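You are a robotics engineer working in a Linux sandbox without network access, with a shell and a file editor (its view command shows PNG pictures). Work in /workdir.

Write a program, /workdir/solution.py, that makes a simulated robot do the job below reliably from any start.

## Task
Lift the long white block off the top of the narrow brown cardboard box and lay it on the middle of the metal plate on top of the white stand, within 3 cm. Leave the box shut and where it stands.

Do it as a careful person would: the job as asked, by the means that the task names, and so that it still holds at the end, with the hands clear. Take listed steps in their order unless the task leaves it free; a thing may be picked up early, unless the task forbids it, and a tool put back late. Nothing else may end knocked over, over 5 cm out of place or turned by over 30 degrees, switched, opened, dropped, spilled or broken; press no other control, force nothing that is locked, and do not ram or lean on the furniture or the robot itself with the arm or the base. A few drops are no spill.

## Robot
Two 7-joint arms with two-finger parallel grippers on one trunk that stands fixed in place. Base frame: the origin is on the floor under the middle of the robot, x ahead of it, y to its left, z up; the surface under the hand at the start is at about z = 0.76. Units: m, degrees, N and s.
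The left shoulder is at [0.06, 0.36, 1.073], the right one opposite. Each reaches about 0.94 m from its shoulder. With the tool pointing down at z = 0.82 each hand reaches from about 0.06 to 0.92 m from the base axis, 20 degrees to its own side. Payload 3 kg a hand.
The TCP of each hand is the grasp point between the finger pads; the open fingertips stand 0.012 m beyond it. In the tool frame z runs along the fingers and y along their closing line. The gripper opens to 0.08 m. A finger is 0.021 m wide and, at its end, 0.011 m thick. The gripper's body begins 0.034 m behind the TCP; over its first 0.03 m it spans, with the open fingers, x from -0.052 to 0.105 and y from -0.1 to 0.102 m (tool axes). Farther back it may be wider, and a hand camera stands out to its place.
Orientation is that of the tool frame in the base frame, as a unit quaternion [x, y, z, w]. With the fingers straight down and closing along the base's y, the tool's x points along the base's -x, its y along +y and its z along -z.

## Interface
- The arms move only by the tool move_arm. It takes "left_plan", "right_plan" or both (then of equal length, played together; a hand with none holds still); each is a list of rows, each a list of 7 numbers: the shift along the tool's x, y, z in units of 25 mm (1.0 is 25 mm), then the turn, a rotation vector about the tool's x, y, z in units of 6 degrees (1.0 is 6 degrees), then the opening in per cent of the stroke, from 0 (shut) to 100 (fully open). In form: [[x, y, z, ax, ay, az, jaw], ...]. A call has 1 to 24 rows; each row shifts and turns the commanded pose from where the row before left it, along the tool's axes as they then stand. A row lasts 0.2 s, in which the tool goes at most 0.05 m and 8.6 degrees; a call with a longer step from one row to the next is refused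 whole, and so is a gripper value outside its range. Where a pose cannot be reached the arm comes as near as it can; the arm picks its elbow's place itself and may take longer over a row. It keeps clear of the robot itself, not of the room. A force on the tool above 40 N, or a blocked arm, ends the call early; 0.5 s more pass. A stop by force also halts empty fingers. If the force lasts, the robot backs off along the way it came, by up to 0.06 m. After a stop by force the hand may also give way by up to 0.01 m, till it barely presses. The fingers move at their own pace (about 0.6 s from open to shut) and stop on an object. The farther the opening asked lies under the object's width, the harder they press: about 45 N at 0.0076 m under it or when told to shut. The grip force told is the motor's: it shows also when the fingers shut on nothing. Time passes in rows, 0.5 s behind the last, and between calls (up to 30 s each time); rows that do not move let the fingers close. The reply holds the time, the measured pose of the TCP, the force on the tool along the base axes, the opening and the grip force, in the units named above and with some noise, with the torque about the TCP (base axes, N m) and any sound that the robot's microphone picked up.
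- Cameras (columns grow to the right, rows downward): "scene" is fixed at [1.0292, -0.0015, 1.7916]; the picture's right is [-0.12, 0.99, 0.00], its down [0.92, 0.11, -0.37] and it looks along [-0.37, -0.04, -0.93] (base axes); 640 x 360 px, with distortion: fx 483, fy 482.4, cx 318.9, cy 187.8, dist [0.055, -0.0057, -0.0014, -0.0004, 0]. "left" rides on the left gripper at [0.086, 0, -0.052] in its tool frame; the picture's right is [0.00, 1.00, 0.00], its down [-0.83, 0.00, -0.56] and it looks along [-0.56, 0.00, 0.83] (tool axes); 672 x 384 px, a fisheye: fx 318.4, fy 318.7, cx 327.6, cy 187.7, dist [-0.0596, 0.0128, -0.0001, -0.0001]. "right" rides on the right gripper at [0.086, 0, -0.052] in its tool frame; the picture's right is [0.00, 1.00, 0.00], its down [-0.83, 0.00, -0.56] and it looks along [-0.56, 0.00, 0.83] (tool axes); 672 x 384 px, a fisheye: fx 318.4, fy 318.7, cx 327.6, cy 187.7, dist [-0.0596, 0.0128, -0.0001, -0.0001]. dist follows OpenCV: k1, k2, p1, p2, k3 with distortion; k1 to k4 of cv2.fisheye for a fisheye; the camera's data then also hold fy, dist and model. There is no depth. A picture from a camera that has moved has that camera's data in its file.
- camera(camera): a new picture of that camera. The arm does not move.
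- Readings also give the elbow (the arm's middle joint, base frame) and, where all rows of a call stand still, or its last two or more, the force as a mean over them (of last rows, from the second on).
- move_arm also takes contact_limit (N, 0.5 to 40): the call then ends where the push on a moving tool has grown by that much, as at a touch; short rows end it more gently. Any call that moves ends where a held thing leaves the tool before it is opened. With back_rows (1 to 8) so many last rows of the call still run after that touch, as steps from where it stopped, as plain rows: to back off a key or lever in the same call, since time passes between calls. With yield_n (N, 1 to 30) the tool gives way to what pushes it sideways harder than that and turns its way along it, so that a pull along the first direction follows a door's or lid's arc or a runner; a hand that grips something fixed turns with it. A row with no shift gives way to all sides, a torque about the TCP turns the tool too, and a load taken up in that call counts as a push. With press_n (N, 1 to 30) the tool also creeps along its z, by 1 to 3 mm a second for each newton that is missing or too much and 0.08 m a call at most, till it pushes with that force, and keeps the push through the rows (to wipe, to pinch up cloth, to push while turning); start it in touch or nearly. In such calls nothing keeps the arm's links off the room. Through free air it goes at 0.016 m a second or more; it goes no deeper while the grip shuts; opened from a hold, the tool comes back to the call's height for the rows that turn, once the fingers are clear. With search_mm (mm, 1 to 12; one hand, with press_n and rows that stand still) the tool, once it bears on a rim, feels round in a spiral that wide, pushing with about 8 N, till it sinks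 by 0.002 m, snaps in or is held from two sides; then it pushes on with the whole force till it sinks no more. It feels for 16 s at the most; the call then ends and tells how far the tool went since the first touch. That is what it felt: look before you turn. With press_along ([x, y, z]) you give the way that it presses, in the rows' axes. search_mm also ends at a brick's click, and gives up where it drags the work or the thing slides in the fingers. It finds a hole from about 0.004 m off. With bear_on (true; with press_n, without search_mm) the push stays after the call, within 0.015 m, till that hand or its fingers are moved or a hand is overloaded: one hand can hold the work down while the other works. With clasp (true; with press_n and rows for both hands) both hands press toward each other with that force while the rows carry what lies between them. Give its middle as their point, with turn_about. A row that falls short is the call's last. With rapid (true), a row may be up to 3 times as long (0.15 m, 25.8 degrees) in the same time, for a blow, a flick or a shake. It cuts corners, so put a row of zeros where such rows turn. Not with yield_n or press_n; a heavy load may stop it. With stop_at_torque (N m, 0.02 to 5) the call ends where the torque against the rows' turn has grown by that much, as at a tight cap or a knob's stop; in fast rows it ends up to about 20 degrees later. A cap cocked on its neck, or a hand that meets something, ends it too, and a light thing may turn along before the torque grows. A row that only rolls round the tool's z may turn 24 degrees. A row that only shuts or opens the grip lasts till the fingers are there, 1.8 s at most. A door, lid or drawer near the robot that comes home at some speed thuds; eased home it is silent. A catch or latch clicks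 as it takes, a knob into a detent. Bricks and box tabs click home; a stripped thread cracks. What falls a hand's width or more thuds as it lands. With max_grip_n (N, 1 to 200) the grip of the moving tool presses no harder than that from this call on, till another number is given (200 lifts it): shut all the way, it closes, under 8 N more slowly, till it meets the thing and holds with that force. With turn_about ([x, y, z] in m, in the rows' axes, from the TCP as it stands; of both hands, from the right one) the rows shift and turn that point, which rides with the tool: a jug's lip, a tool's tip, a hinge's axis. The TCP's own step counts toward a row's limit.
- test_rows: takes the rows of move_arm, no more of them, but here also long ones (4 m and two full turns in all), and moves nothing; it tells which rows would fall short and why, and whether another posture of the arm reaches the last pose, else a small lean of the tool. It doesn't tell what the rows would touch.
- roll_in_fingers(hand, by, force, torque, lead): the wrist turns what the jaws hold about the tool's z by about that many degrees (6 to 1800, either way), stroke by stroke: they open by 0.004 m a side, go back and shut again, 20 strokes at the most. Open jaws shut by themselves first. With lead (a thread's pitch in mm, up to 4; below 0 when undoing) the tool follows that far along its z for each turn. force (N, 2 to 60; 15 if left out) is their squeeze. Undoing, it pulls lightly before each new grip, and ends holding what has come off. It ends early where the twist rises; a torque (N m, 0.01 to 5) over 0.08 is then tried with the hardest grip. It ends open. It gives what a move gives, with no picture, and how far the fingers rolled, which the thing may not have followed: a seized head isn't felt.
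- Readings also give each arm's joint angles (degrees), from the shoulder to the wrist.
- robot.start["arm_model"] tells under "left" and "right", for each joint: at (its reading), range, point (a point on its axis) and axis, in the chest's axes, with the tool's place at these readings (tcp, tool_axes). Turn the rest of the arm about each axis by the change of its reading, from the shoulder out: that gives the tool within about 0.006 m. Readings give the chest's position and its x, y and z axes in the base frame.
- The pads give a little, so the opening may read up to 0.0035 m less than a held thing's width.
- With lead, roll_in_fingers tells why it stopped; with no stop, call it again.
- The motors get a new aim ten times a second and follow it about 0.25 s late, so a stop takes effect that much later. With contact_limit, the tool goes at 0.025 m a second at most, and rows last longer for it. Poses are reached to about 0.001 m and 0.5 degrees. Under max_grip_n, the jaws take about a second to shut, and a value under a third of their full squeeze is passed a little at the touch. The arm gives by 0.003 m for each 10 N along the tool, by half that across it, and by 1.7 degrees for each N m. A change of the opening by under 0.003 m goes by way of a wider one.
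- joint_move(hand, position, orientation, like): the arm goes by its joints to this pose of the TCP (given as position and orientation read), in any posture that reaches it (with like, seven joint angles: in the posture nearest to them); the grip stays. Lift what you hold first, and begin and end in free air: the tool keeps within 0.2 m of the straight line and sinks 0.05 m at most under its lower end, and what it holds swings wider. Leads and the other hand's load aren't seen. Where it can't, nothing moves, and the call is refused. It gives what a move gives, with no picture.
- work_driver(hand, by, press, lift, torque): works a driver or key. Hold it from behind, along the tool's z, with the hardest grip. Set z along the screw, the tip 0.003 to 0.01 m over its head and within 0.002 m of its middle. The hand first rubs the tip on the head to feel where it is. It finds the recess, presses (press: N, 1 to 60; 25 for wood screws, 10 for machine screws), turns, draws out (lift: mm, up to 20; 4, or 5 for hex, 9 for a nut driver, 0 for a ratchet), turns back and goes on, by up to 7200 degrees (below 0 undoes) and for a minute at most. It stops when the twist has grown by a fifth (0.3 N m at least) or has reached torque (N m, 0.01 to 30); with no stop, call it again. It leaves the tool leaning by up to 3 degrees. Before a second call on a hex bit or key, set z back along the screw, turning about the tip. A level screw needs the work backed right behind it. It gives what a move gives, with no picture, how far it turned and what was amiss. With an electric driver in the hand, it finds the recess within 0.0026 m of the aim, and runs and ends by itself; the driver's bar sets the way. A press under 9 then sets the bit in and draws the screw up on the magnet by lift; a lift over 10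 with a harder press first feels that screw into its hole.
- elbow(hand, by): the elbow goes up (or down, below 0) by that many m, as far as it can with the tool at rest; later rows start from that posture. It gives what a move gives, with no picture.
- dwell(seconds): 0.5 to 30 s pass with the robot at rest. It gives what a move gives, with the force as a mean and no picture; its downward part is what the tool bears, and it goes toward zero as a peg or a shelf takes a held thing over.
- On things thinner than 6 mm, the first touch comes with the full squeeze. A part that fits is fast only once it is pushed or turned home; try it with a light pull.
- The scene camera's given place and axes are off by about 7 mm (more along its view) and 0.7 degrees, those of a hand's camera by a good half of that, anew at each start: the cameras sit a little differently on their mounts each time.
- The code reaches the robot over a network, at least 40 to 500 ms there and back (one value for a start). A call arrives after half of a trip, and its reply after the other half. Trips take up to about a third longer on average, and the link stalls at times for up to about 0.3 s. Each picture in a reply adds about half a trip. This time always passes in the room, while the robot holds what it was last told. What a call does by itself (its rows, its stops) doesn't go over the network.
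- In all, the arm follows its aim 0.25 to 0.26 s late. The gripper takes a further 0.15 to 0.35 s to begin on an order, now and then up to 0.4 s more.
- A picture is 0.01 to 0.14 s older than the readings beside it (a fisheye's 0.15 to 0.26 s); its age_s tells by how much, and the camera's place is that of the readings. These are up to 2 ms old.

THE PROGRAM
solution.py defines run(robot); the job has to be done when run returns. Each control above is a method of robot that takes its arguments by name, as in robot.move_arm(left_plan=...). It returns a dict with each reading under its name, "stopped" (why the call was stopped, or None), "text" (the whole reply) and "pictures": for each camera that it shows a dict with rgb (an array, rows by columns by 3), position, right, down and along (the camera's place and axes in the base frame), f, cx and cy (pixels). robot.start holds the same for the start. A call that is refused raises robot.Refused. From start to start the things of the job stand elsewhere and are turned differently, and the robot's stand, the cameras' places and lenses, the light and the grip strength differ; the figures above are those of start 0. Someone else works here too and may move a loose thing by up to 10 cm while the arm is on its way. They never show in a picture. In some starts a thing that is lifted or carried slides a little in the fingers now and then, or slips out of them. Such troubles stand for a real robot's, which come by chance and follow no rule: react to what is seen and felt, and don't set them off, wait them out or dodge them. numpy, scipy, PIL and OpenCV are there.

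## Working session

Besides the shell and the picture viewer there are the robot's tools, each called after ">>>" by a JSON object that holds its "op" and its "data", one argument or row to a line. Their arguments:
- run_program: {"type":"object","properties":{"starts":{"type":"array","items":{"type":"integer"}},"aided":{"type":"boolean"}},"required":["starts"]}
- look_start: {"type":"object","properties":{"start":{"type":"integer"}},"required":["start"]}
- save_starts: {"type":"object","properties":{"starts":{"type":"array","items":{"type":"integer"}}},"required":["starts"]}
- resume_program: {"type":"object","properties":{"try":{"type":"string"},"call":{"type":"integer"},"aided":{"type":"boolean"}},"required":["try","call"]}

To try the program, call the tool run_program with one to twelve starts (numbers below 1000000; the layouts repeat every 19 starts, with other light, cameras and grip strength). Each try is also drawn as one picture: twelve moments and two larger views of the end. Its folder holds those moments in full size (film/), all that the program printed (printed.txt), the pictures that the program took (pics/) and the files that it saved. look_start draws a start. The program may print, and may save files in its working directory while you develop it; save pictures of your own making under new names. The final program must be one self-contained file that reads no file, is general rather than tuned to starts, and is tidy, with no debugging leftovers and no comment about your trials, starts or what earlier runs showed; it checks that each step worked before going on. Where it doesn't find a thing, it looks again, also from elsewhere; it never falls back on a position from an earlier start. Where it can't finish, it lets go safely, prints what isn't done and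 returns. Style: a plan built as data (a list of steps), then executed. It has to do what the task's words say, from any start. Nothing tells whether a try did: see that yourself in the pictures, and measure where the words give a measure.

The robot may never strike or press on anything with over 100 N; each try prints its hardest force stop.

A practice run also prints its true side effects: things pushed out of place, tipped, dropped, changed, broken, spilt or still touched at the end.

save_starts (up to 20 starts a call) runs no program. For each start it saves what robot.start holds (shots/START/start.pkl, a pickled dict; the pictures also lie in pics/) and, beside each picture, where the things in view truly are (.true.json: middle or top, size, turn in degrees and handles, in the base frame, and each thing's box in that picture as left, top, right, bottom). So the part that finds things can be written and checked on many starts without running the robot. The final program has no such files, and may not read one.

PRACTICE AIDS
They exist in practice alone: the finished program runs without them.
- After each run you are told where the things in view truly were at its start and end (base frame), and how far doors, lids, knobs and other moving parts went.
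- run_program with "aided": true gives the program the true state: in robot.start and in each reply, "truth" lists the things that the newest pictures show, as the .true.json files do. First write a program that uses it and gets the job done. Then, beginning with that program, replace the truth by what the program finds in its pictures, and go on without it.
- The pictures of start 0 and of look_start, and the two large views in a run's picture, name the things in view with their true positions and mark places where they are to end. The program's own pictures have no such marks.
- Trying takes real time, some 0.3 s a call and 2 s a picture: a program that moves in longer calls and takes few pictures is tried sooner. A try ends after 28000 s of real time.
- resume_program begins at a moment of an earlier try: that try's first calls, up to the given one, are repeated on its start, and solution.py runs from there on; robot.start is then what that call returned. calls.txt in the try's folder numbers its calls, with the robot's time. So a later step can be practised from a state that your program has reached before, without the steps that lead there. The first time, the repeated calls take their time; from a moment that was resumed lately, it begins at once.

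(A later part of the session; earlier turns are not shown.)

>>> {"op": "run_program", "data": {
  "starts": [15,16,17,18,19,20,21,22,23,24,25,26],
  "aided": true
}}

```text
start 15: the program ran to its end; ended at 46 s after 28 calls; force stops 0; side effects: none; picture: runs/011_start15/film.png
truly, at the start (base frame, m): white block middle [0.717, 0.059, 0.883]; mounting plate top [0.95, -0.14, 0.928], turned -90.0 degrees; cardboard box lid middle [0.711, 0.055, 0.874], turned to -0.0 degrees (shut 0.0, open 150.0); yellow sticky flag middle [0.585, -0.152, 0.777], turned 85.0 degrees; yellow sticky flag middle [0.649, -0.169, 0.779], turned 178.0 degrees; black board middle [0.684, -0.176, 0.768], turned -92.0 degrees; cardboard box middle [0.707, 0.055, 0.816], turned -93.0 degrees; usb lead middle [0.716, 0.204, 0.764]; data plug middle [0.662, 0.356, 0.764], turned 30.0 degrees
truly, at the end (base frame, m): white block middle [0.949, -0.139, 0.936]; mounting plate top [0.95, -0.14, 0.928], turned -90.0 degrees; yellow sticky flag middle [0.649, -0.169, 0.779], turned 178.0 degrees; yellow sticky flag middle [0.585, -0.152, 0.777], turned 85.0 degrees; black board middle [0.684, -0.176, 0.768], turned -92.0 degrees; cardboard box lid middle [0.711, 0.055, 0.874], turned to -0.0 degrees (shut 0.0, open 150.0); yellow sticky flag middle [0.624, -0.418, 0.76], turned 138.0 degrees
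truly, parts that move: cardboard box lid turns from 0 (shut) to 150 (open) degrees: -0 at the start, -0 to -0 on the way, -0 at the end; self test button slides from 0 (shut) to 2 (open) mm: -0 at the start, -0 to -0 on the way, -0 at the end; home button slides from 0 (shut) to 2 (open) mm: -0 at the start, -0 to -0 on the way, -0 at the end; clear button slides from 0 (shut) to 2 (open) mm: -0 at the start, -0 to -0 on the way, -0 at the end; control box power switch turns from -9 (shut) to 9 (open) degrees: 9 at the start, 9 to 9 on the way, 9 at the end
The block lies 0.4 cm from the plate's middle.
Done.

start 16: the program ran to its end; ended at 50 s after 28 calls; force stops 0; side effects: none; picture: runs/011_start16/film.png
truly, at the start (base frame, m): white block middle [0.712, 0.093, 0.883]; mounting plate top [0.9, -0.09, 0.928], turned -90.0 degrees; cardboard box lid middle [0.661, 0.105, 0.874], turned to -0.0 degrees (shut 0.0, open 150.0); cardboard box middle [0.657, 0.105, 0.816], turned -93.0 degrees; usb lead middle [0.666, 0.254, 0.764]; data lead middle [0.767, 0.192, 0.766]; yellow sticky flag middle [0.599, -0.119, 0.779], turned 178.0 degrees; data plug middle [0.612, 0.405, 0.764], turned 30.0 degrees; black board middle [0.634, -0.127, 0.768], turned -92.0 degrees; flat usb plug middle [0.516, 0.406, 0.764], turned -5.0 degrees; yellow sticky flag middle [0.535, -0.102, 0.777], turned 85.0 degrees; yellow sticky flag middle [0.574, -0.368, 0.76], turned 138.0 degrees
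truly, at the end (base frame, m): white block middle [0.893, -0.089, 0.936]; mounting plate top [0.9, -0.09, 0.928], turned -90.0 degrees; yellow sticky flag middle [0.599, -0.119, 0.779], turned 178.0 degrees; black board middle [0.634, -0.127, 0.768], turned -92.0 degrees; yellow sticky flag middle [0.535, -0.102, 0.777], turned 85.0 degrees; yellow sticky flag middle [0.574, -0.368, 0.76], turned 138.0 degrees; small screwdriver middle [0.613, -0.444, 0.767], turned -53.0 degrees; cardboard box lid middle [0.661, 0.105, 0.874], turned to -0.0 degrees (shut 0.0, open 150.0); driver bit middle [0.679, -0.449, 0.763], turned -88.0 degrees; flat usb plug middle [0.516, 0.406, 0.764], turned -5.0 degrees
truly, parts that move: cardboard box lid turns from 0 (shut) to 150 (open) degrees: -0 at the start, -0 to -0 on the way, -0 at the end; control box power switch turns from -9 (shut) to 9 (open) degrees: 9 at the start, 9 to 9 on the way, 9 at the end; self test button slides from 0 (shut) to 2 (open) mm: -0 at the start, -0 to -0 on the way, -0 at the end; home button slides from 0 (shut) to 2 (open) mm: -0 at the start, -0 to -0 on the way, -0 at the end; clear button slides from 0 (shut) to 2 (open) mm: -0 at the start, -0 to -0 on the way, -0 at the end
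The block lies 0.4 cm from the plate's middle.
Done.

start 17: the program ran to its end; ended at 45 s after 28 calls; force stops 0; side effects: none; picture: runs/011_start17/film.png
truly, at the start (base frame, m): white block middle [0.683, -0.003, 0.883]; mounting plate top [0.9, -0.19, 0.928], turned -90.0 degrees; cardboard box lid middle [0.661, 0.005, 0.874], turned to -0.0 degrees (shut 0.0, open 150.0); cardboard box middle [0.657, 0.005, 0.816], turned -93.0 degrees; yellow sticky flag middle [0.535, -0.202, 0.777], turned 85.0 degrees; yellow sticky flag middle [0.599, -0.219, 0.779], turned 178.0 degrees; usb lead middle [0.666, 0.154, 0.764]; black board middle [0.634, -0.226, 0.768], turned -92.0 degrees; flat usb plug middle [0.516, 0.306, 0.764], turned -5.0 degrees; yellow sticky flag middle [0.574, -0.468, 0.76], turned 138.0 degrees; data plug middle [0.612, 0.306, 0.764], turned 30.0 degrees
truly, at the end (base frame, m): white block middle [0.895, -0.189, 0.936]; mounting plate top [0.9, -0.19, 0.928], turned -90.0 degrees; cardboard box lid middle [0.661, 0.005, 0.874], turned to -0.0 degrees (shut 0.0, open 150.0); yellow sticky flag middle [0.599, -0.219, 0.779], turned 178.0 degrees; black board middle [0.634, -0.226, 0.768], turned -92.0 degrees; yellow sticky flag middle [0.535, -0.202, 0.777], turned 85.0 degrees; cardboard box middle [0.657, 0.005, 0.816], turned -93.0 degrees; white stand middle [0.958, -0.195, 0.844], turned -90.0 degrees; control box middle [0.88, -0.198, 0.798], turned -90.0 degrees
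truly, parts that move: cardboard box lid turns from 0 (shut) to 150 (open) degrees: -0 at the start, -0 to -0 on the way, -0 at the end; self test button slides from 0 (shut) to 2 (open) mm: -0 at the start, -0 to -0 on the way, -0 at the end; clear button slides from 0 (shut) to 2 (open) mm: -0 at the start, -0 to -0 on the way, -0 at the end; control box power switch turns from -9 (shut) to 9 (open) degrees: 9 at the start, 9 to 9 on the way, 9 at the end; home button slides from 0 (shut) to 2 (open) mm: -0 at the start, -0 to -0 on the way, -0 at the end
The block lies 0.3 cm from the plate's middle.
Done.

start 18: the program ran to its end; ended at 43 s after 28 calls; force stops 0; side effects: none; picture: runs/011_start18/film.png
truly, at the start (base frame, m): white block middle [0.692, 0.066, 0.883]; mounting plate top [0.9, -0.14, 0.928], turned -90.0 degrees; cardboard box lid middle [0.661, 0.055, 0.874], turned to -0.0 degrees (shut 0.0, open 150.0); yellow sticky flag middle [0.599, -0.169, 0.779], turned 178.0 degrees; yellow sticky flag middle [0.535, -0.152, 0.777], turned 85.0 degrees; black board middle [0.634, -0.176, 0.768], turned -92.0 degrees; flat usb plug middle [0.516, 0.356, 0.764], turned -5.0 degrees; cardboard box middle [0.657, 0.055, 0.816], turned -93.0 degrees; usb lead middle [0.666, 0.204, 0.764]; yellow sticky flag middle [0.574, -0.418, 0.76], turned 138.0 degrees; data plug middle [0.612, 0.356, 0.764], turned 30.0 degrees; small screwdriver middle [0.613, -0.494, 0.767], turned -53.0 degrees; jog button middle [0.68, 0.47, 0.803], slid to -0.0 (shut 0.0, open 0.003)
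truly, at the end (base frame, m): white block middle [0.897, -0.139, 0.936]; mounting plate top [0.9, -0.14, 0.928], turned -90.0 degrees; yellow sticky flag middle [0.599, -0.169, 0.779], turned 178.0 degrees; black board middle [0.634, -0.176, 0.768], turned -92.0 degrees; yellow sticky flag middle [0.535, -0.152, 0.777], turned 85.0 degrees; cardboard box lid middle [0.661, 0.055, 0.874], turned to -0.0 degrees (shut 0.0, open 150.0); yellow sticky flag middle [0.574, -0.418, 0.76], turned 138.0 degrees; white stand middle [0.958, -0.145, 0.844], turned -90.0 degrees; control box middle [0.88, -0.148, 0.798], turned -90.0 degrees
truly, parts that move: cardboard box lid turns from 0 (shut) to 150 (open) degrees: -0 at the start, -0 to -0 on the way, -0 at the end; jog button slides from 0 (shut) to 3 (open) mm: -0 at the start, -0 to -0 on the way, -0 at the end; clear button slides from 0 (shut) to 2 (open) mm: -0 at the start, -0 to -0 on the way, -0 at the end; control box power switch turns from -9 (shut) to 9 (open) degrees: 9 at the start, 9 to 9 on the way, 9 at the end; self test button slides from 0 (shut) to 2 (open) mm: -0 at the start, -0 to -0 on the way, -0 at the end; home button slides from 0 (shut) to 2 (open) mm: -0 at the start, -0 to -0 on the way, -0 at the end
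The block lies 0.1 cm from the plate's middle.
Done.

start 19: the program ran to its end; ended at 44 s after 28 calls; force stops 0; side effects: none; picture: runs/011_start19/film.png
truly, at the start (base frame, m): white block middle [0.705, 0.092, 0.883]; mounting plate top [0.9, -0.09, 0.928], turned -90.0 degrees; cardboard box lid middle [0.661, 0.105, 0.874], turned to -0.0 degrees (shut 0.0, open 150.0); cardboard box middle [0.657, 0.105, 0.816], turned -93.0 degrees; usb lead middle [0.666, 0.254, 0.764]; data lead middle [0.767, 0.193, 0.766]; data plug middle [0.612, 0.406, 0.764], turned 30.0 degrees; flat usb plug middle [0.516, 0.406, 0.764], turned -5.0 degrees; yellow sticky flag middle [0.574, -0.368, 0.76], turned 138.0 degrees; yellow sticky flag middle [0.599, -0.119, 0.779], turned 178.0 degrees; yellow sticky flag middle [0.535, -0.102, 0.777], turned 85.0 degrees; red stop knob middle [0.742, 0.52, 0.819], slid to 0.0 (shut 0.0, open 0.007); pendant lead middle [0.915, 0.219, 0.766]; jog button middle [0.68, 0.52, 0.803], slid to -0.0 (shut 0.0, open 0.003); square usb plug middle [0.924, 0.228, 0.766], turned -114.0 degrees; black board middle [0.634, -0.126, 0.768], turned -92.0 degrees
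truly, at the end (base frame, m): white block middle [0.896, -0.09, 0.936]; mounting plate top [0.9, -0.09, 0.928], turned -90.0 degrees; yellow sticky flag middle [0.599, -0.119, 0.779], turned 178.0 degrees; black board middle [0.634, -0.126, 0.768], turned -92.0 degrees; yellow sticky flag middle [0.535, -0.102, 0.777], turned 85.0 degrees; control box power switch middle [0.802, -0.136, 0.796], turned to 9.0 degrees (shut -9.0, open 9.0); yellow sticky flag middle [0.574, -0.368, 0.76], turned 138.0 degrees; small screwdriver middle [0.613, -0.444, 0.767], turned -53.0 degrees; cardboard box lid middle [0.661, 0.105, 0.874], turned to -0.0 degrees (shut 0.0, open 150.0); driver bit middle [0.679, -0.448, 0.763], turned -88.0 degrees; flat usb plug middle [0.516, 0.406, 0.764], turned -5.0 degrees
truly, parts that move: cardboard box lid turns from 0 (shut) to 150 (open) degrees: -0 at the start, -0 to -0 on the way, -0 at the end; red stop knob slides from 0 (shut) to 7 (open) mm: 0 at the start, 0 to 0 on the way, 0 at the end; jog button slides from 0 (shut) to 3 (open) mm: -0 at the start, -0 to -0 on the way, -0 at the end; control box power switch turns from -9 (shut) to 9 (open) degrees: 9 at the start, 9 to 9 on the way, 9 at the end; self test button slides from 0 (shut) to 2 (open) mm: -0 at the start, -0 to -0 on the way, -0 at the end; home button slides from 0 (shut) to 2 (open) mm: -0 at the start, -0 to -0 on the way, -0 at the end; clear button slides from 0 (shut) to 2 (open) mm: -0 at the start, -0 to -0 on the way, -0 at the end
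The block lies 0.1 cm from the plate's middle.
Done.

start 20: the program ran to its end; ended at 50 s after 28 calls; force stops 0; side effects: none; picture: runs/011_start20/film.png
truly, at the start (base frame, m): white block middle [0.615, 0.084, 0.883]; mounting plate top [0.9, -0.09, 0.928], turned -90.0 degrees; cardboard box lid middle [0.661, 0.105, 0.874], turned to -0.0 degrees (shut 0.0, open 150.0); cardboard box middle [0.657, 0.105, 0.816], turned -93.0 degrees; usb lead middle [0.666, 0.254, 0.764]; yellow sticky flag middle [0.599, -0.119, 0.779], turned 178.0 degrees; data lead middle [0.767, 0.192, 0.766]; yellow sticky flag middle [0.535, -0.102, 0.777], turned 85.0 degrees; black board middle [0.634, -0.127, 0.768], turned -92.0 degrees; yellow sticky flag middle [0.574, -0.368, 0.76], turned 138.0 degrees; control box power switch middle [0.802, -0.137, 0.796], turned to 9.0 degrees (shut -9.0, open 9.0); data plug middle [0.612, 0.405, 0.764], turned 30.0 degrees; small screwdriver middle [0.613, -0.444, 0.767], turned -53.0 degrees; pendant lead middle [0.915, 0.219, 0.766]; flat usb plug middle [0.516, 0.406, 0.764], turned -5.0 degrees; supply lead middle [0.918, 0.149, 0.767]
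truly, at the end (base frame, m): white block middle [0.897, -0.088, 0.936]; mounting plate top [0.9, -0.09, 0.928], turned -90.0 degrees; yellow sticky flag middle [0.599, -0.119, 0.779], turned 178.0 degrees; black board middle [0.634, -0.127, 0.768], turned -92.0 degrees; yellow sticky flag middle [0.535, -0.102, 0.777], turned 85.0 degrees; control box power switch middle [0.802, -0.137, 0.796], turned to 9.0 degrees (shut -9.0, open 9.0); yellow sticky flag middle [0.574, -0.368, 0.76], turned 138.0 degrees; small screwdriver middle [0.613, -0.444, 0.767], turned -53.0 degrees; cardboard box lid middle [0.661, 0.105, 0.874], turned to -0.0 degrees (shut 0.0, open 150.0); driver bit middle [0.679, -0.449, 0.763], turned -88.0 degrees; flat usb plug middle [0.516, 0.406, 0.764], turned -5.0 degrees; yellow jar lid middle [0.761, -0.544, 0.844], turned -90.0 degrees
truly, parts that move: cardboard box lid turns from 0 (shut) to 150 (open) degrees: -0 at the start, -0 to -0 on the way, -0 at the end; control box power switch turns from -9 (shut) to 9 (open) degrees: 9 at the start, 9 to 9 on the way, 9 at the end; self test button slides from 0 (shut) to 2 (open) mm: -0 at the start, -0 to -0 on the way, -0 at the end; home button slides from 0 (shut) to 2 (open) mm: -0 at the start, -0 to -0 on the way, -0 at the end; clear button slides from 0 (shut) to 2 (open) mm: -0 at the start, -0 to -0 on the way, -0 at the end
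The block lies 0.4 cm from the plate's middle.
Done.

start 21: the program ran to its end; ended at 51 s after 28 calls; force stops 0; side effects: none; picture: runs/011_start21/film.png
truly, at the start (base frame, m): white block middle [0.618, 0.079, 0.883]; mounting plate top [0.9, -0.14, 0.928], turned -90.0 degrees; cardboard box lid middle [0.661, 0.055, 0.874], turned to -0.0 degrees (shut 0.0, open 150.0); cardboard box middle [0.657, 0.055, 0.816], turned -93.0 degrees; yellow sticky flag middle [0.535, -0.152, 0.777], turned 85.0 degrees; yellow sticky flag middle [0.599, -0.169, 0.779], turned 178.0 degrees; black board middle [0.634, -0.177, 0.768], turned -92.0 degrees; usb lead middle [0.666, 0.204, 0.764]
truly, at the end (base frame, m): white block middle [0.893, -0.139, 0.936]; mounting plate top [0.9, -0.14, 0.928], turned -90.0 degrees; yellow sticky flag middle [0.599, -0.169, 0.779], turned 178.0 degrees; black board middle [0.634, -0.177, 0.768], turned -92.0 degrees; yellow sticky flag middle [0.535, -0.152, 0.777], turned 85.0 degrees; cardboard box lid middle [0.661, 0.055, 0.874], turned to -0.0 degrees (shut 0.0, open 150.0); yellow sticky flag middle [0.574, -0.418, 0.76], turned 138.0 degrees; white stand middle [0.958, -0.145, 0.844], turned -90.0 degrees; control box middle [0.88, -0.148, 0.798], turned -90.0 degrees
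truly, parts that move: cardboard box lid turns from 0 (shut) to 150 (open) degrees: -0 at the start, -0 to -0 on the way, -0 at the end; self test button slides from 0 (shut) to 2 (open) mm: -0 at the start, -0 to -0 on the way, -0 at the end; home button slides from 0 (shut) to 2 (open) mm: -0 at the start, -0 to -0 on the way, -0 at the end; clear button slides from 0 (shut) to 2 (open) mm: -0 at the start, -0 to -0 on the way, -0 at the end; control box power switch turns from -9 (shut) to 9 (open) degrees: 9 at the start, 9 to 9 on the way, 9 at the end
The block lies 0.2 cm from the plate's middle.
Done.

start 22: the program ran to its end; ended at 63 s after 49 calls; force stops 0; side effects: none; picture: runs/011_start22/film.png
truly, at the start (base frame, m): white block middle [0.711, 0.048, 0.883]; mounting plate top [0.95, -0.14, 0.928], turned -90.0 degrees; cardboard box lid middle [0.711, 0.055, 0.874], turned to -0.0 degrees (shut 0.0, open 150.0); cardboard box middle [0.707, 0.055, 0.816], turned -93.0 degrees; yellow sticky flag middle [0.585, -0.152, 0.777], turned 85.0 degrees; yellow sticky flag middle [0.649, -0.169, 0.779], turned 178.0 degrees; usb lead middle [0.716, 0.204, 0.764]; black board middle [0.684, -0.176, 0.768], turned -92.0 degrees; yellow sticky flag middle [0.624, -0.418, 0.76], turned 138.0 degrees; flat usb plug middle [0.566, 0.356, 0.764], turned -5.0 degrees; data plug middle [0.662, 0.356, 0.764], turned 30.0 degrees; small screwdriver middle [0.663, -0.494, 0.767], turned -53.0 degrees; data lead middle [0.817, 0.143, 0.766]
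truly, at the end (base frame, m): white block middle [0.946, -0.137, 0.936]; mounting plate top [0.95, -0.14, 0.928], turned -90.0 degrees; yellow sticky flag middle [0.649, -0.169, 0.779], turned 178.0 degrees; yellow sticky flag middle [0.585, -0.152, 0.777], turned 85.0 degrees; black board middle [0.684, -0.176, 0.768], turned -92.0 degrees; cardboard box lid middle [0.711, 0.055, 0.874], turned to -0.0 degrees (shut 0.0, open 150.0); control box power switch middle [0.852, -0.186, 0.796], turned to 9.0 degrees (shut -9.0, open 9.0); yellow sticky flag middle [0.624, -0.418, 0.76], turned 138.0 degrees
truly, parts that move: cardboard box lid turns from 0 (shut) to 150 (open) degrees: -0 at the start, -0 to -0 on the way, -0 at the end; self test button slides from 0 (shut) to 2 (open) mm: -0 at the start, -0 to -0 on the way, -0 at the end; home button slides from 0 (shut) to 2 (open) mm: -0 at the start, -0 to -0 on the way, -0 at the end; clear button slides from 0 (shut) to 2 (open) mm: -0 at the start, -0 to -0 on the way, -0 at the end; control box power switch turns from -9 (shut) to 9 (open) degrees: 9 at the start, 9 to 9 on the way, 9 at the end
Could not lift the block: stopped in row 4 (right hand): the held thing left the tool; the commanded pose is now the measured one.
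The block lies 0.5 cm from the plate's middle.
Done.

start 23: the program ran to its end; ended at 47 s after 28 calls; force stops 0; side effects: none; picture: runs/011_start23/film.png
truly, at the start (base frame, m): white block middle [0.627, -0.016, 0.883]; mounting plate top [0.9, -0.19, 0.928], turned -90.0 degrees; cardboard box lid middle [0.661, 0.005, 0.874], turned to -0.0 degrees (shut 0.0, open 150.0); usb lead middle [0.666, 0.154, 0.764]; cardboard box middle [0.657, 0.005, 0.816], turned -93.0 degrees; data plug middle [0.612, 0.306, 0.764], turned 30.0 degrees; red stop knob middle [0.742, 0.42, 0.819], slid to 0.0 (shut 0.0, open 0.007); yellow sticky flag middle [0.599, -0.219, 0.779], turned 178.0 degrees; yellow sticky flag middle [0.535, -0.202, 0.777], turned 85.0 degrees; jog button middle [0.68, 0.42, 0.803], slid to -0.0 (shut 0.0, open 0.003); data lead middle [0.767, 0.093, 0.766]; black board middle [0.634, -0.226, 0.768], turned -92.0 degrees; flat usb plug middle [0.516, 0.306, 0.764], turned -5.0 degrees; jog pendant middle [0.71, 0.42, 0.78], turned -90.0 degrees; yellow sticky flag middle [0.574, -0.468, 0.76], turned 138.0 degrees
truly, at the end (base frame, m): white block middle [0.897, -0.189, 0.936]; mounting plate top [0.9, -0.19, 0.928], turned -90.0 degrees; cardboard box lid middle [0.661, 0.005, 0.874], turned to -0.0 degrees (shut 0.0, open 150.0); yellow sticky flag middle [0.599, -0.219, 0.779], turned 178.0 degrees; black board middle [0.634, -0.226, 0.768], turned -92.0 degrees; yellow sticky flag middle [0.535, -0.202, 0.777], turned 85.0 degrees; control box power switch middle [0.802, -0.236, 0.796], turned to 9.0 degrees (shut -9.0, open 9.0); cardboard box middle [0.657, 0.005, 0.816], turned -93.0 degrees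; white stand middle [0.958, -0.195, 0.844], turned -90.0 degrees; control box middle [0.88, -0.198, 0.798], turned -90.0 degrees
truly, parts that move: cardboard box lid turns from 0 (shut) to 150 (open) degrees: -0 at the start, -0 to -0 on the way, -0 at the end; red stop knob slides from 0 (shut) to 7 (open) mm: 0 at the start, 0 to 0 on the way, 0 at the end; jog button slides from 0 (shut) to 3 (open) mm: -0 at the start, -0 to -0 on the way, -0 at the end; control box power switch turns from -9 (shut) to 9 (open) degrees: 9 at the start, 9 to 9 on the way, 9 at the end; self test button slides from 0 (shut) to 2 (open) mm: -0 at the start, -0 to -0 on the way, -0 at the end; home button slides from 0 (shut) to 2 (open) mm: -0 at the start, -0 to -0 on the way, -0 at the end; clear button slides from 0 (shut) to 2 (open) mm: -0 at the start, -0 to -0 on the way, -0 at the end
The block lies 0.3 cm from the plate's middle.
Done.

start 24: the program ran to its end; ended at 52 s after 28 calls; force stops 0; side effects: none; picture: runs/011_start24/film.png
truly, at the start (base frame, m): white block middle [0.674, 0.002, 0.883]; mounting plate top [0.9, -0.19, 0.928], turned -90.0 degrees; cardboard box lid middle [0.661, 0.005, 0.874], turned to -0.0 degrees (shut 0.0, open 150.0); data plug middle [0.612, 0.306, 0.764], turned 30.0 degrees; usb lead middle [0.666, 0.154, 0.764]; jog button middle [0.68, 0.42, 0.803], slid to -0.0 (shut 0.0, open 0.003); red stop knob middle [0.742, 0.42, 0.819], slid to 0.0 (shut 0.0, open 0.007); flat usb plug middle [0.516, 0.306, 0.764], turned -5.0 degrees; cardboard box middle [0.657, 0.005, 0.816], turned -93.0 degrees; jog pendant middle [0.71, 0.42, 0.78], turned -90.0 degrees; data lead middle [0.767, 0.093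, 0.766]; yellow sticky flag middle [0.599, -0.219, 0.779], turned 178.0 degrees; yellow sticky flag middle [0.574, -0.468, 0.76], turned 138.0 degrees; yellow sticky flag middle [0.535, -0.202, 0.777], turned 85.0 degrees; black board middle [0.634, -0.226, 0.768], turned -92.0 degrees; small screwdriver middle [0.613, -0.544, 0.767], turned -53.0 degrees
truly, at the end (base frame, m): white block middle [0.897, -0.189, 0.936]; mounting plate top [0.9, -0.19, 0.928], turned -90.0 degrees; cardboard box lid middle [0.661, 0.005, 0.874], turned to -0.0 degrees (shut 0.0, open 150.0); yellow sticky flag middle [0.599, -0.219, 0.779], turned 178.0 degrees; black board middle [0.634, -0.226, 0.768], turned -92.0 degrees; yellow sticky flag middle [0.535, -0.202, 0.777], turned 85.0 degrees; control box power switch middle [0.802, -0.236, 0.796], turned to 9.0 degrees (shut -9.0, open 9.0); cardboard box middle [0.657, 0.005, 0.816], turned -93.0 degrees; white stand middle [0.958, -0.195, 0.844], turned -90.0 degrees; control box middle [0.88, -0.198, 0.798], turned -90.0 degrees
truly, parts that move: cardboard box lid turns from 0 (shut) to 150 (open) degrees: -0 at the start, -0 to -0 on the way, -0 at the end; jog button slides from 0 (shut) to 3 (open) mm: -0 at the start, -0 to -0 on the way, -0 at the end; red stop knob slides from 0 (shut) to 7 (open) mm: 0 at the start, 0 to 0 on the way, 0 at the end; control box power switch turns from -9 (shut) to 9 (open) degrees: 9 at the start, 9 to 9 on the way, 9 at the end; self test button slides from 0 (shut) to 2 (open) mm: -0 at the start, -0 to -0 on the way, -0 at the end; home button slides from 0 (shut) to 2 (open) mm: -0 at the start, -0 to -0 on the way, -0 at the end; clear button slides from 0 (shut) to 2 (open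) mm: -0 at the start, -0 to -0 on the way, -0 at the end
The block lies 0.1 cm from the plate's middle.
Done.

start 25: the program ran to its end; ended at 50 s after 28 calls; force stops 0; side effects: none; picture: runs/011_start25/film.png
truly, at the start (base frame, m): white block middle [0.657, 0.023, 0.883]; mounting plate top [0.9, -0.19, 0.928], turned -90.0 degrees; cardboard box lid middle [0.661, 0.005, 0.874], turned to -0.0 degrees (shut 0.0, open 150.0); data plug middle [0.612, 0.306, 0.764], turned 30.0 degrees; jog button middle [0.68, 0.42, 0.803], slid to -0.0 (shut 0.0, open 0.003); red stop knob middle [0.742, 0.42, 0.819], slid to 0.0 (shut 0.0, open 0.007); usb lead middle [0.666, 0.154, 0.764]; flat usb plug middle [0.516, 0.306, 0.764], turned -5.0 degrees; yellow sticky flag middle [0.535, -0.202, 0.777], turned 85.0 degrees; yellow sticky flag middle [0.599, -0.219, 0.779], turned 178.0 degrees; cardboard box middle [0.657, 0.005, 0.816], turned -93.0 degrees; jog pendant middle [0.71, 0.42, 0.78], turned -90.0 degrees
truly, at the end (base frame, m): white block middle [0.896, -0.186, 0.936]; mounting plate top [0.9, -0.19, 0.928], turned -90.0 degrees; cardboard box lid middle [0.661, 0.005, 0.874], turned to -0.0 degrees (shut 0.0, open 150.0); yellow sticky flag middle [0.599, -0.219, 0.779], turned 178.0 degrees; black board middle [0.634, -0.226, 0.768], turned -92.0 degrees; yellow sticky flag middle [0.535, -0.202, 0.777], turned 85.0 degrees; cardboard box middle [0.657, 0.005, 0.816], turned -93.0 degrees; white stand middle [0.958, -0.195, 0.844], turned -90.0 degrees; control box middle [0.88, -0.198, 0.798], turned -90.0 degrees
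truly, parts that move: cardboard box lid turns from 0 (shut) to 150 (open) degrees: -0 at the start, -0 to -0 on the way, -0 at the end; jog button slides from 0 (shut) to 3 (open) mm: -0 at the start, -0 to -0 on the way, -0 at the end; red stop knob slides from 0 (shut) to 7 (open) mm: 0 at the start, 0 to 0 on the way, 0 at the end; self test button slides from 0 (shut) to 2 (open) mm: -0 at the start, -0 to -0 on the way, -0 at the end; home button slides from 0 (shut) to 2 (open) mm: -0 at the start, -0 to -0 on the way, -0 at the end; clear button slides from 0 (shut) to 2 (open) mm: -0 at the start, -0 to -0 on the way, -0 at the end; control box power switch turns from -9 (shut) to 9 (open) degrees: 9 at the start, 9 to 9 on the way, 9 at the end
The block lies 0.3 cm from the plate's middle.
Done.

start 26: the program ran to its end; ended at 53 s after 28 calls; force stops 0; side effects: none; picture: runs/011_start26/film.png
truly, at the start (base frame, m): white block middle [0.707, 0.034, 0.883]; mounting plate top [0.9, -0.14, 0.928], turned -90.0 degrees; cardboard box lid middle [0.661, 0.055, 0.874], turned to -0.0 degrees (shut 0.0, open 150.0); cardboard box middle [0.657, 0.055, 0.816], turned -93.0 degrees; yellow sticky flag middle [0.599, -0.169, 0.779], turned 178.0 degrees; yellow sticky flag middle [0.574, -0.418, 0.76], turned 138.0 degrees; black board middle [0.634, -0.176, 0.768], turned -92.0 degrees; yellow sticky flag middle [0.535, -0.152, 0.777], turned 85.0 degrees; usb lead middle [0.666, 0.204, 0.764]; small screwdriver middle [0.613, -0.494, 0.767], turned -53.0 degrees
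truly, at the end (base frame, m): white block middle [0.898, -0.139, 0.936]; mounting plate top [0.9, -0.14, 0.928], turned -90.0 degrees; yellow sticky flag middle [0.599, -0.169, 0.779], turned 178.0 degrees; black board middle [0.634, -0.176, 0.768], turned -92.0 degrees; yellow sticky flag middle [0.535, -0.152, 0.777], turned 85.0 degrees; cardboard box lid middle [0.66, 0.055, 0.874], turned to -0.0 degrees (shut 0.0, open 150.0); yellow sticky flag middle [0.574, -0.418, 0.76], turned 138.0 degrees; white stand middle [0.958, -0.145, 0.844], turned -90.0 degrees; control box middle [0.88, -0.148, 0.798], turned -90.0 degrees
truly, parts that move: cardboard box lid turns from 0 (shut) to 150 (open) degrees: -0 at the start, -0 to -0 on the way, -0 at the end; control box power switch turns from -9 (shut) to 9 (open) degrees: 9 at the start, 9 to 9 on the way, 9 at the end; self test button slides from 0 (shut) to 2 (open) mm: -0 at the start, -0 to -0 on the way, -0 at the end; home button slides from 0 (shut) to 2 (open) mm: -0 at the start, -0 to -0 on the way, -0 at the end; clear button slides from 0 (shut) to 2 (open) mm: -0 at the start, -0 to -0 on the way, -0 at the end
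The block lies 0.2 cm from the plate's middle.
Done.
```

```bash
cd /workdir; grep -H "held \[" runs/011_start*/log.txt | cut -c1-90; sed -n '/^lift/,/^grip/p' runs/011_start22/log.txt | cut -c1-170 | head -30
```

```text
runs/011_start15/log.txt:  -> held [0.0131 0.0002] sag 0.0034 zerr -0.000853152659689882
runs/011_start16/log.txt:  -> held [-0.0013 -0.0076] sag 0.0021 zerr -0.004331670490370976
runs/011_start17/log.txt:  -> held [-0.001   0.0007] sag 0.0012 zerr 0.010657906571250209
runs/011_start18/log.txt:  -> held [-0.0001 -0.0003] sag 0.0011 zerr 0.0032390205564994945
runs/011_start19/log.txt:  -> held [ 0.0002 -0.0006] sag 0.0004 zerr 0.0030047277061369115
runs/011_start20/log.txt:  -> held [-0.0001 -0.0003] sag 0.0025 zerr -0.002053649421174031
runs/011_start21/log.txt:  -> held [-0.0009  0.001 ] sag 0.0017 zerr 4.559630958589356e-05
runs/011_start22/log.txt:  -> held [0.0189 0.0009] sag 0.0043 zerr 0.0022595504418366774
runs/011_start23/log.txt:  -> held [0.     0.0021] sag 0.0021 zerr 0.0019236314868804616
runs/011_start24/log.txt:  -> held [-0.0013 -0.0019] sag 0.0035 zerr 0.003416515926563446
runs/011_start25/log.txt:  -> held [ 0.0005 -0.0008] sag 0.0022 zerr 0.003874638888201054
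runs/011_start26/log.txt:  -> held [ 0.0003 -0.0017] sag 0.0023 zerr 0.0015500123871704519
lift the block
   mv 26.8 r [0.6971, 0.0494, 0.9703] 0.0 0.8 stopped in row 4 (right hand): the held thing left the tool; the commanded  [([0.707, 0.049, 0.883], 0.891)]
  !! Setback('stopped in row 4 (right hand): the held thing left the tool; the commanded pose is now the measured one')
  -> held None sag 0.0000 zerr 0.0022595504418366774
find the block
   dwell {'seconds': 0.5} [([0.707, 0.049, 0.883], 0.891)]
   mv 29.2 r [0.6971, 0.0491, 0.9702] 0.0551 0.1  [([0.707, 0.049, 0.883], 0.891)]
   camera {'camera': 'scene'} [([0.707, 0.049, 0.883], 0.891)]
   mv 30.3 r [0.6974, 0.0463, 1.0018] 0.0551 0.0  [([0.707, 0.049, 0.883], 0.891)]
   mv 31.9 r [0.6509, 0.0253, 1.0832] 0.0551 0.0  [([0.707, 0.049, 0.883], 0.891)]
   camera {'camera': 'right'} [([0.707, 0.049, 0.883], 0.891)]
  -> Seen(middle=array([0.7108, 0.0533, 0.8936]), heading=178.11563110351562, size=(0.117, 0.024244589013602453), score=15) 
measure the block
   mv 33.2 r [0.6699, 0.0237, 1.0095] 0.0551 0.1  [([0.707, 0.049, 0.883], 0.891)]
   camera {'camera': 'right'} [([0.707, 0.049, 0.883], 0.891)]
  -> Seen(middle=array([0.7108, 0.0528, 0.8908]), heading=178.30992126464844, size=(0.117, 0.024185121385136094), score=14) 
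reach the block
   mv 35.5 r [0.6877, 0.0537, 0.948] 0.0551 0.0  [([0.707, 0.049, 0.883], 0.891)]
   camera {'camera': 'right'} [([0.707, 0.049, 0.883], 0.891)]
   mv 36.5 r [0.6912, 0.0519, 0.9399] 0.0551 0.2  [([0.707, 0.049, 0.883], 0.891)]
   mv 40.0 r [0.689, 0.0522, 0.8908] 0.0551 0.1 stopped in row 14 (right hand): the force on the tool changed by as much as [([0.707, 0.049, 0.883], 0.891)]
   mv 40.7 r [0.6905, 0.0517, 0.8929] 0.0551 0.1  [([0.707, 0.049, 0.883], 0.891)]
  -> Seen(middle=array([0.7118, 0.0499, 0.8915]), heading=178.30714416503906, size=(0.117, 0.02416437225470632), score=12) 
grip the block
lift the block
   mv 45.5 r [0.6927, 0.051, 0.9693] 0.0229 7.2  [([0.709, 0.051, 0.96], 0.968)]
   camera {'camera': 'right'} [([0.709, 0.051, 0.96], 0.968)]
  -> held [0.0189 0.0009] sag 0.0043 zerr 0.0022595504418366774
carry the block
   mv 49.5 r [0.9348, -0.1442, 0.9735] 0.0229 6.5  [([0.951, -0.14, 0.964], 0.972)]
```

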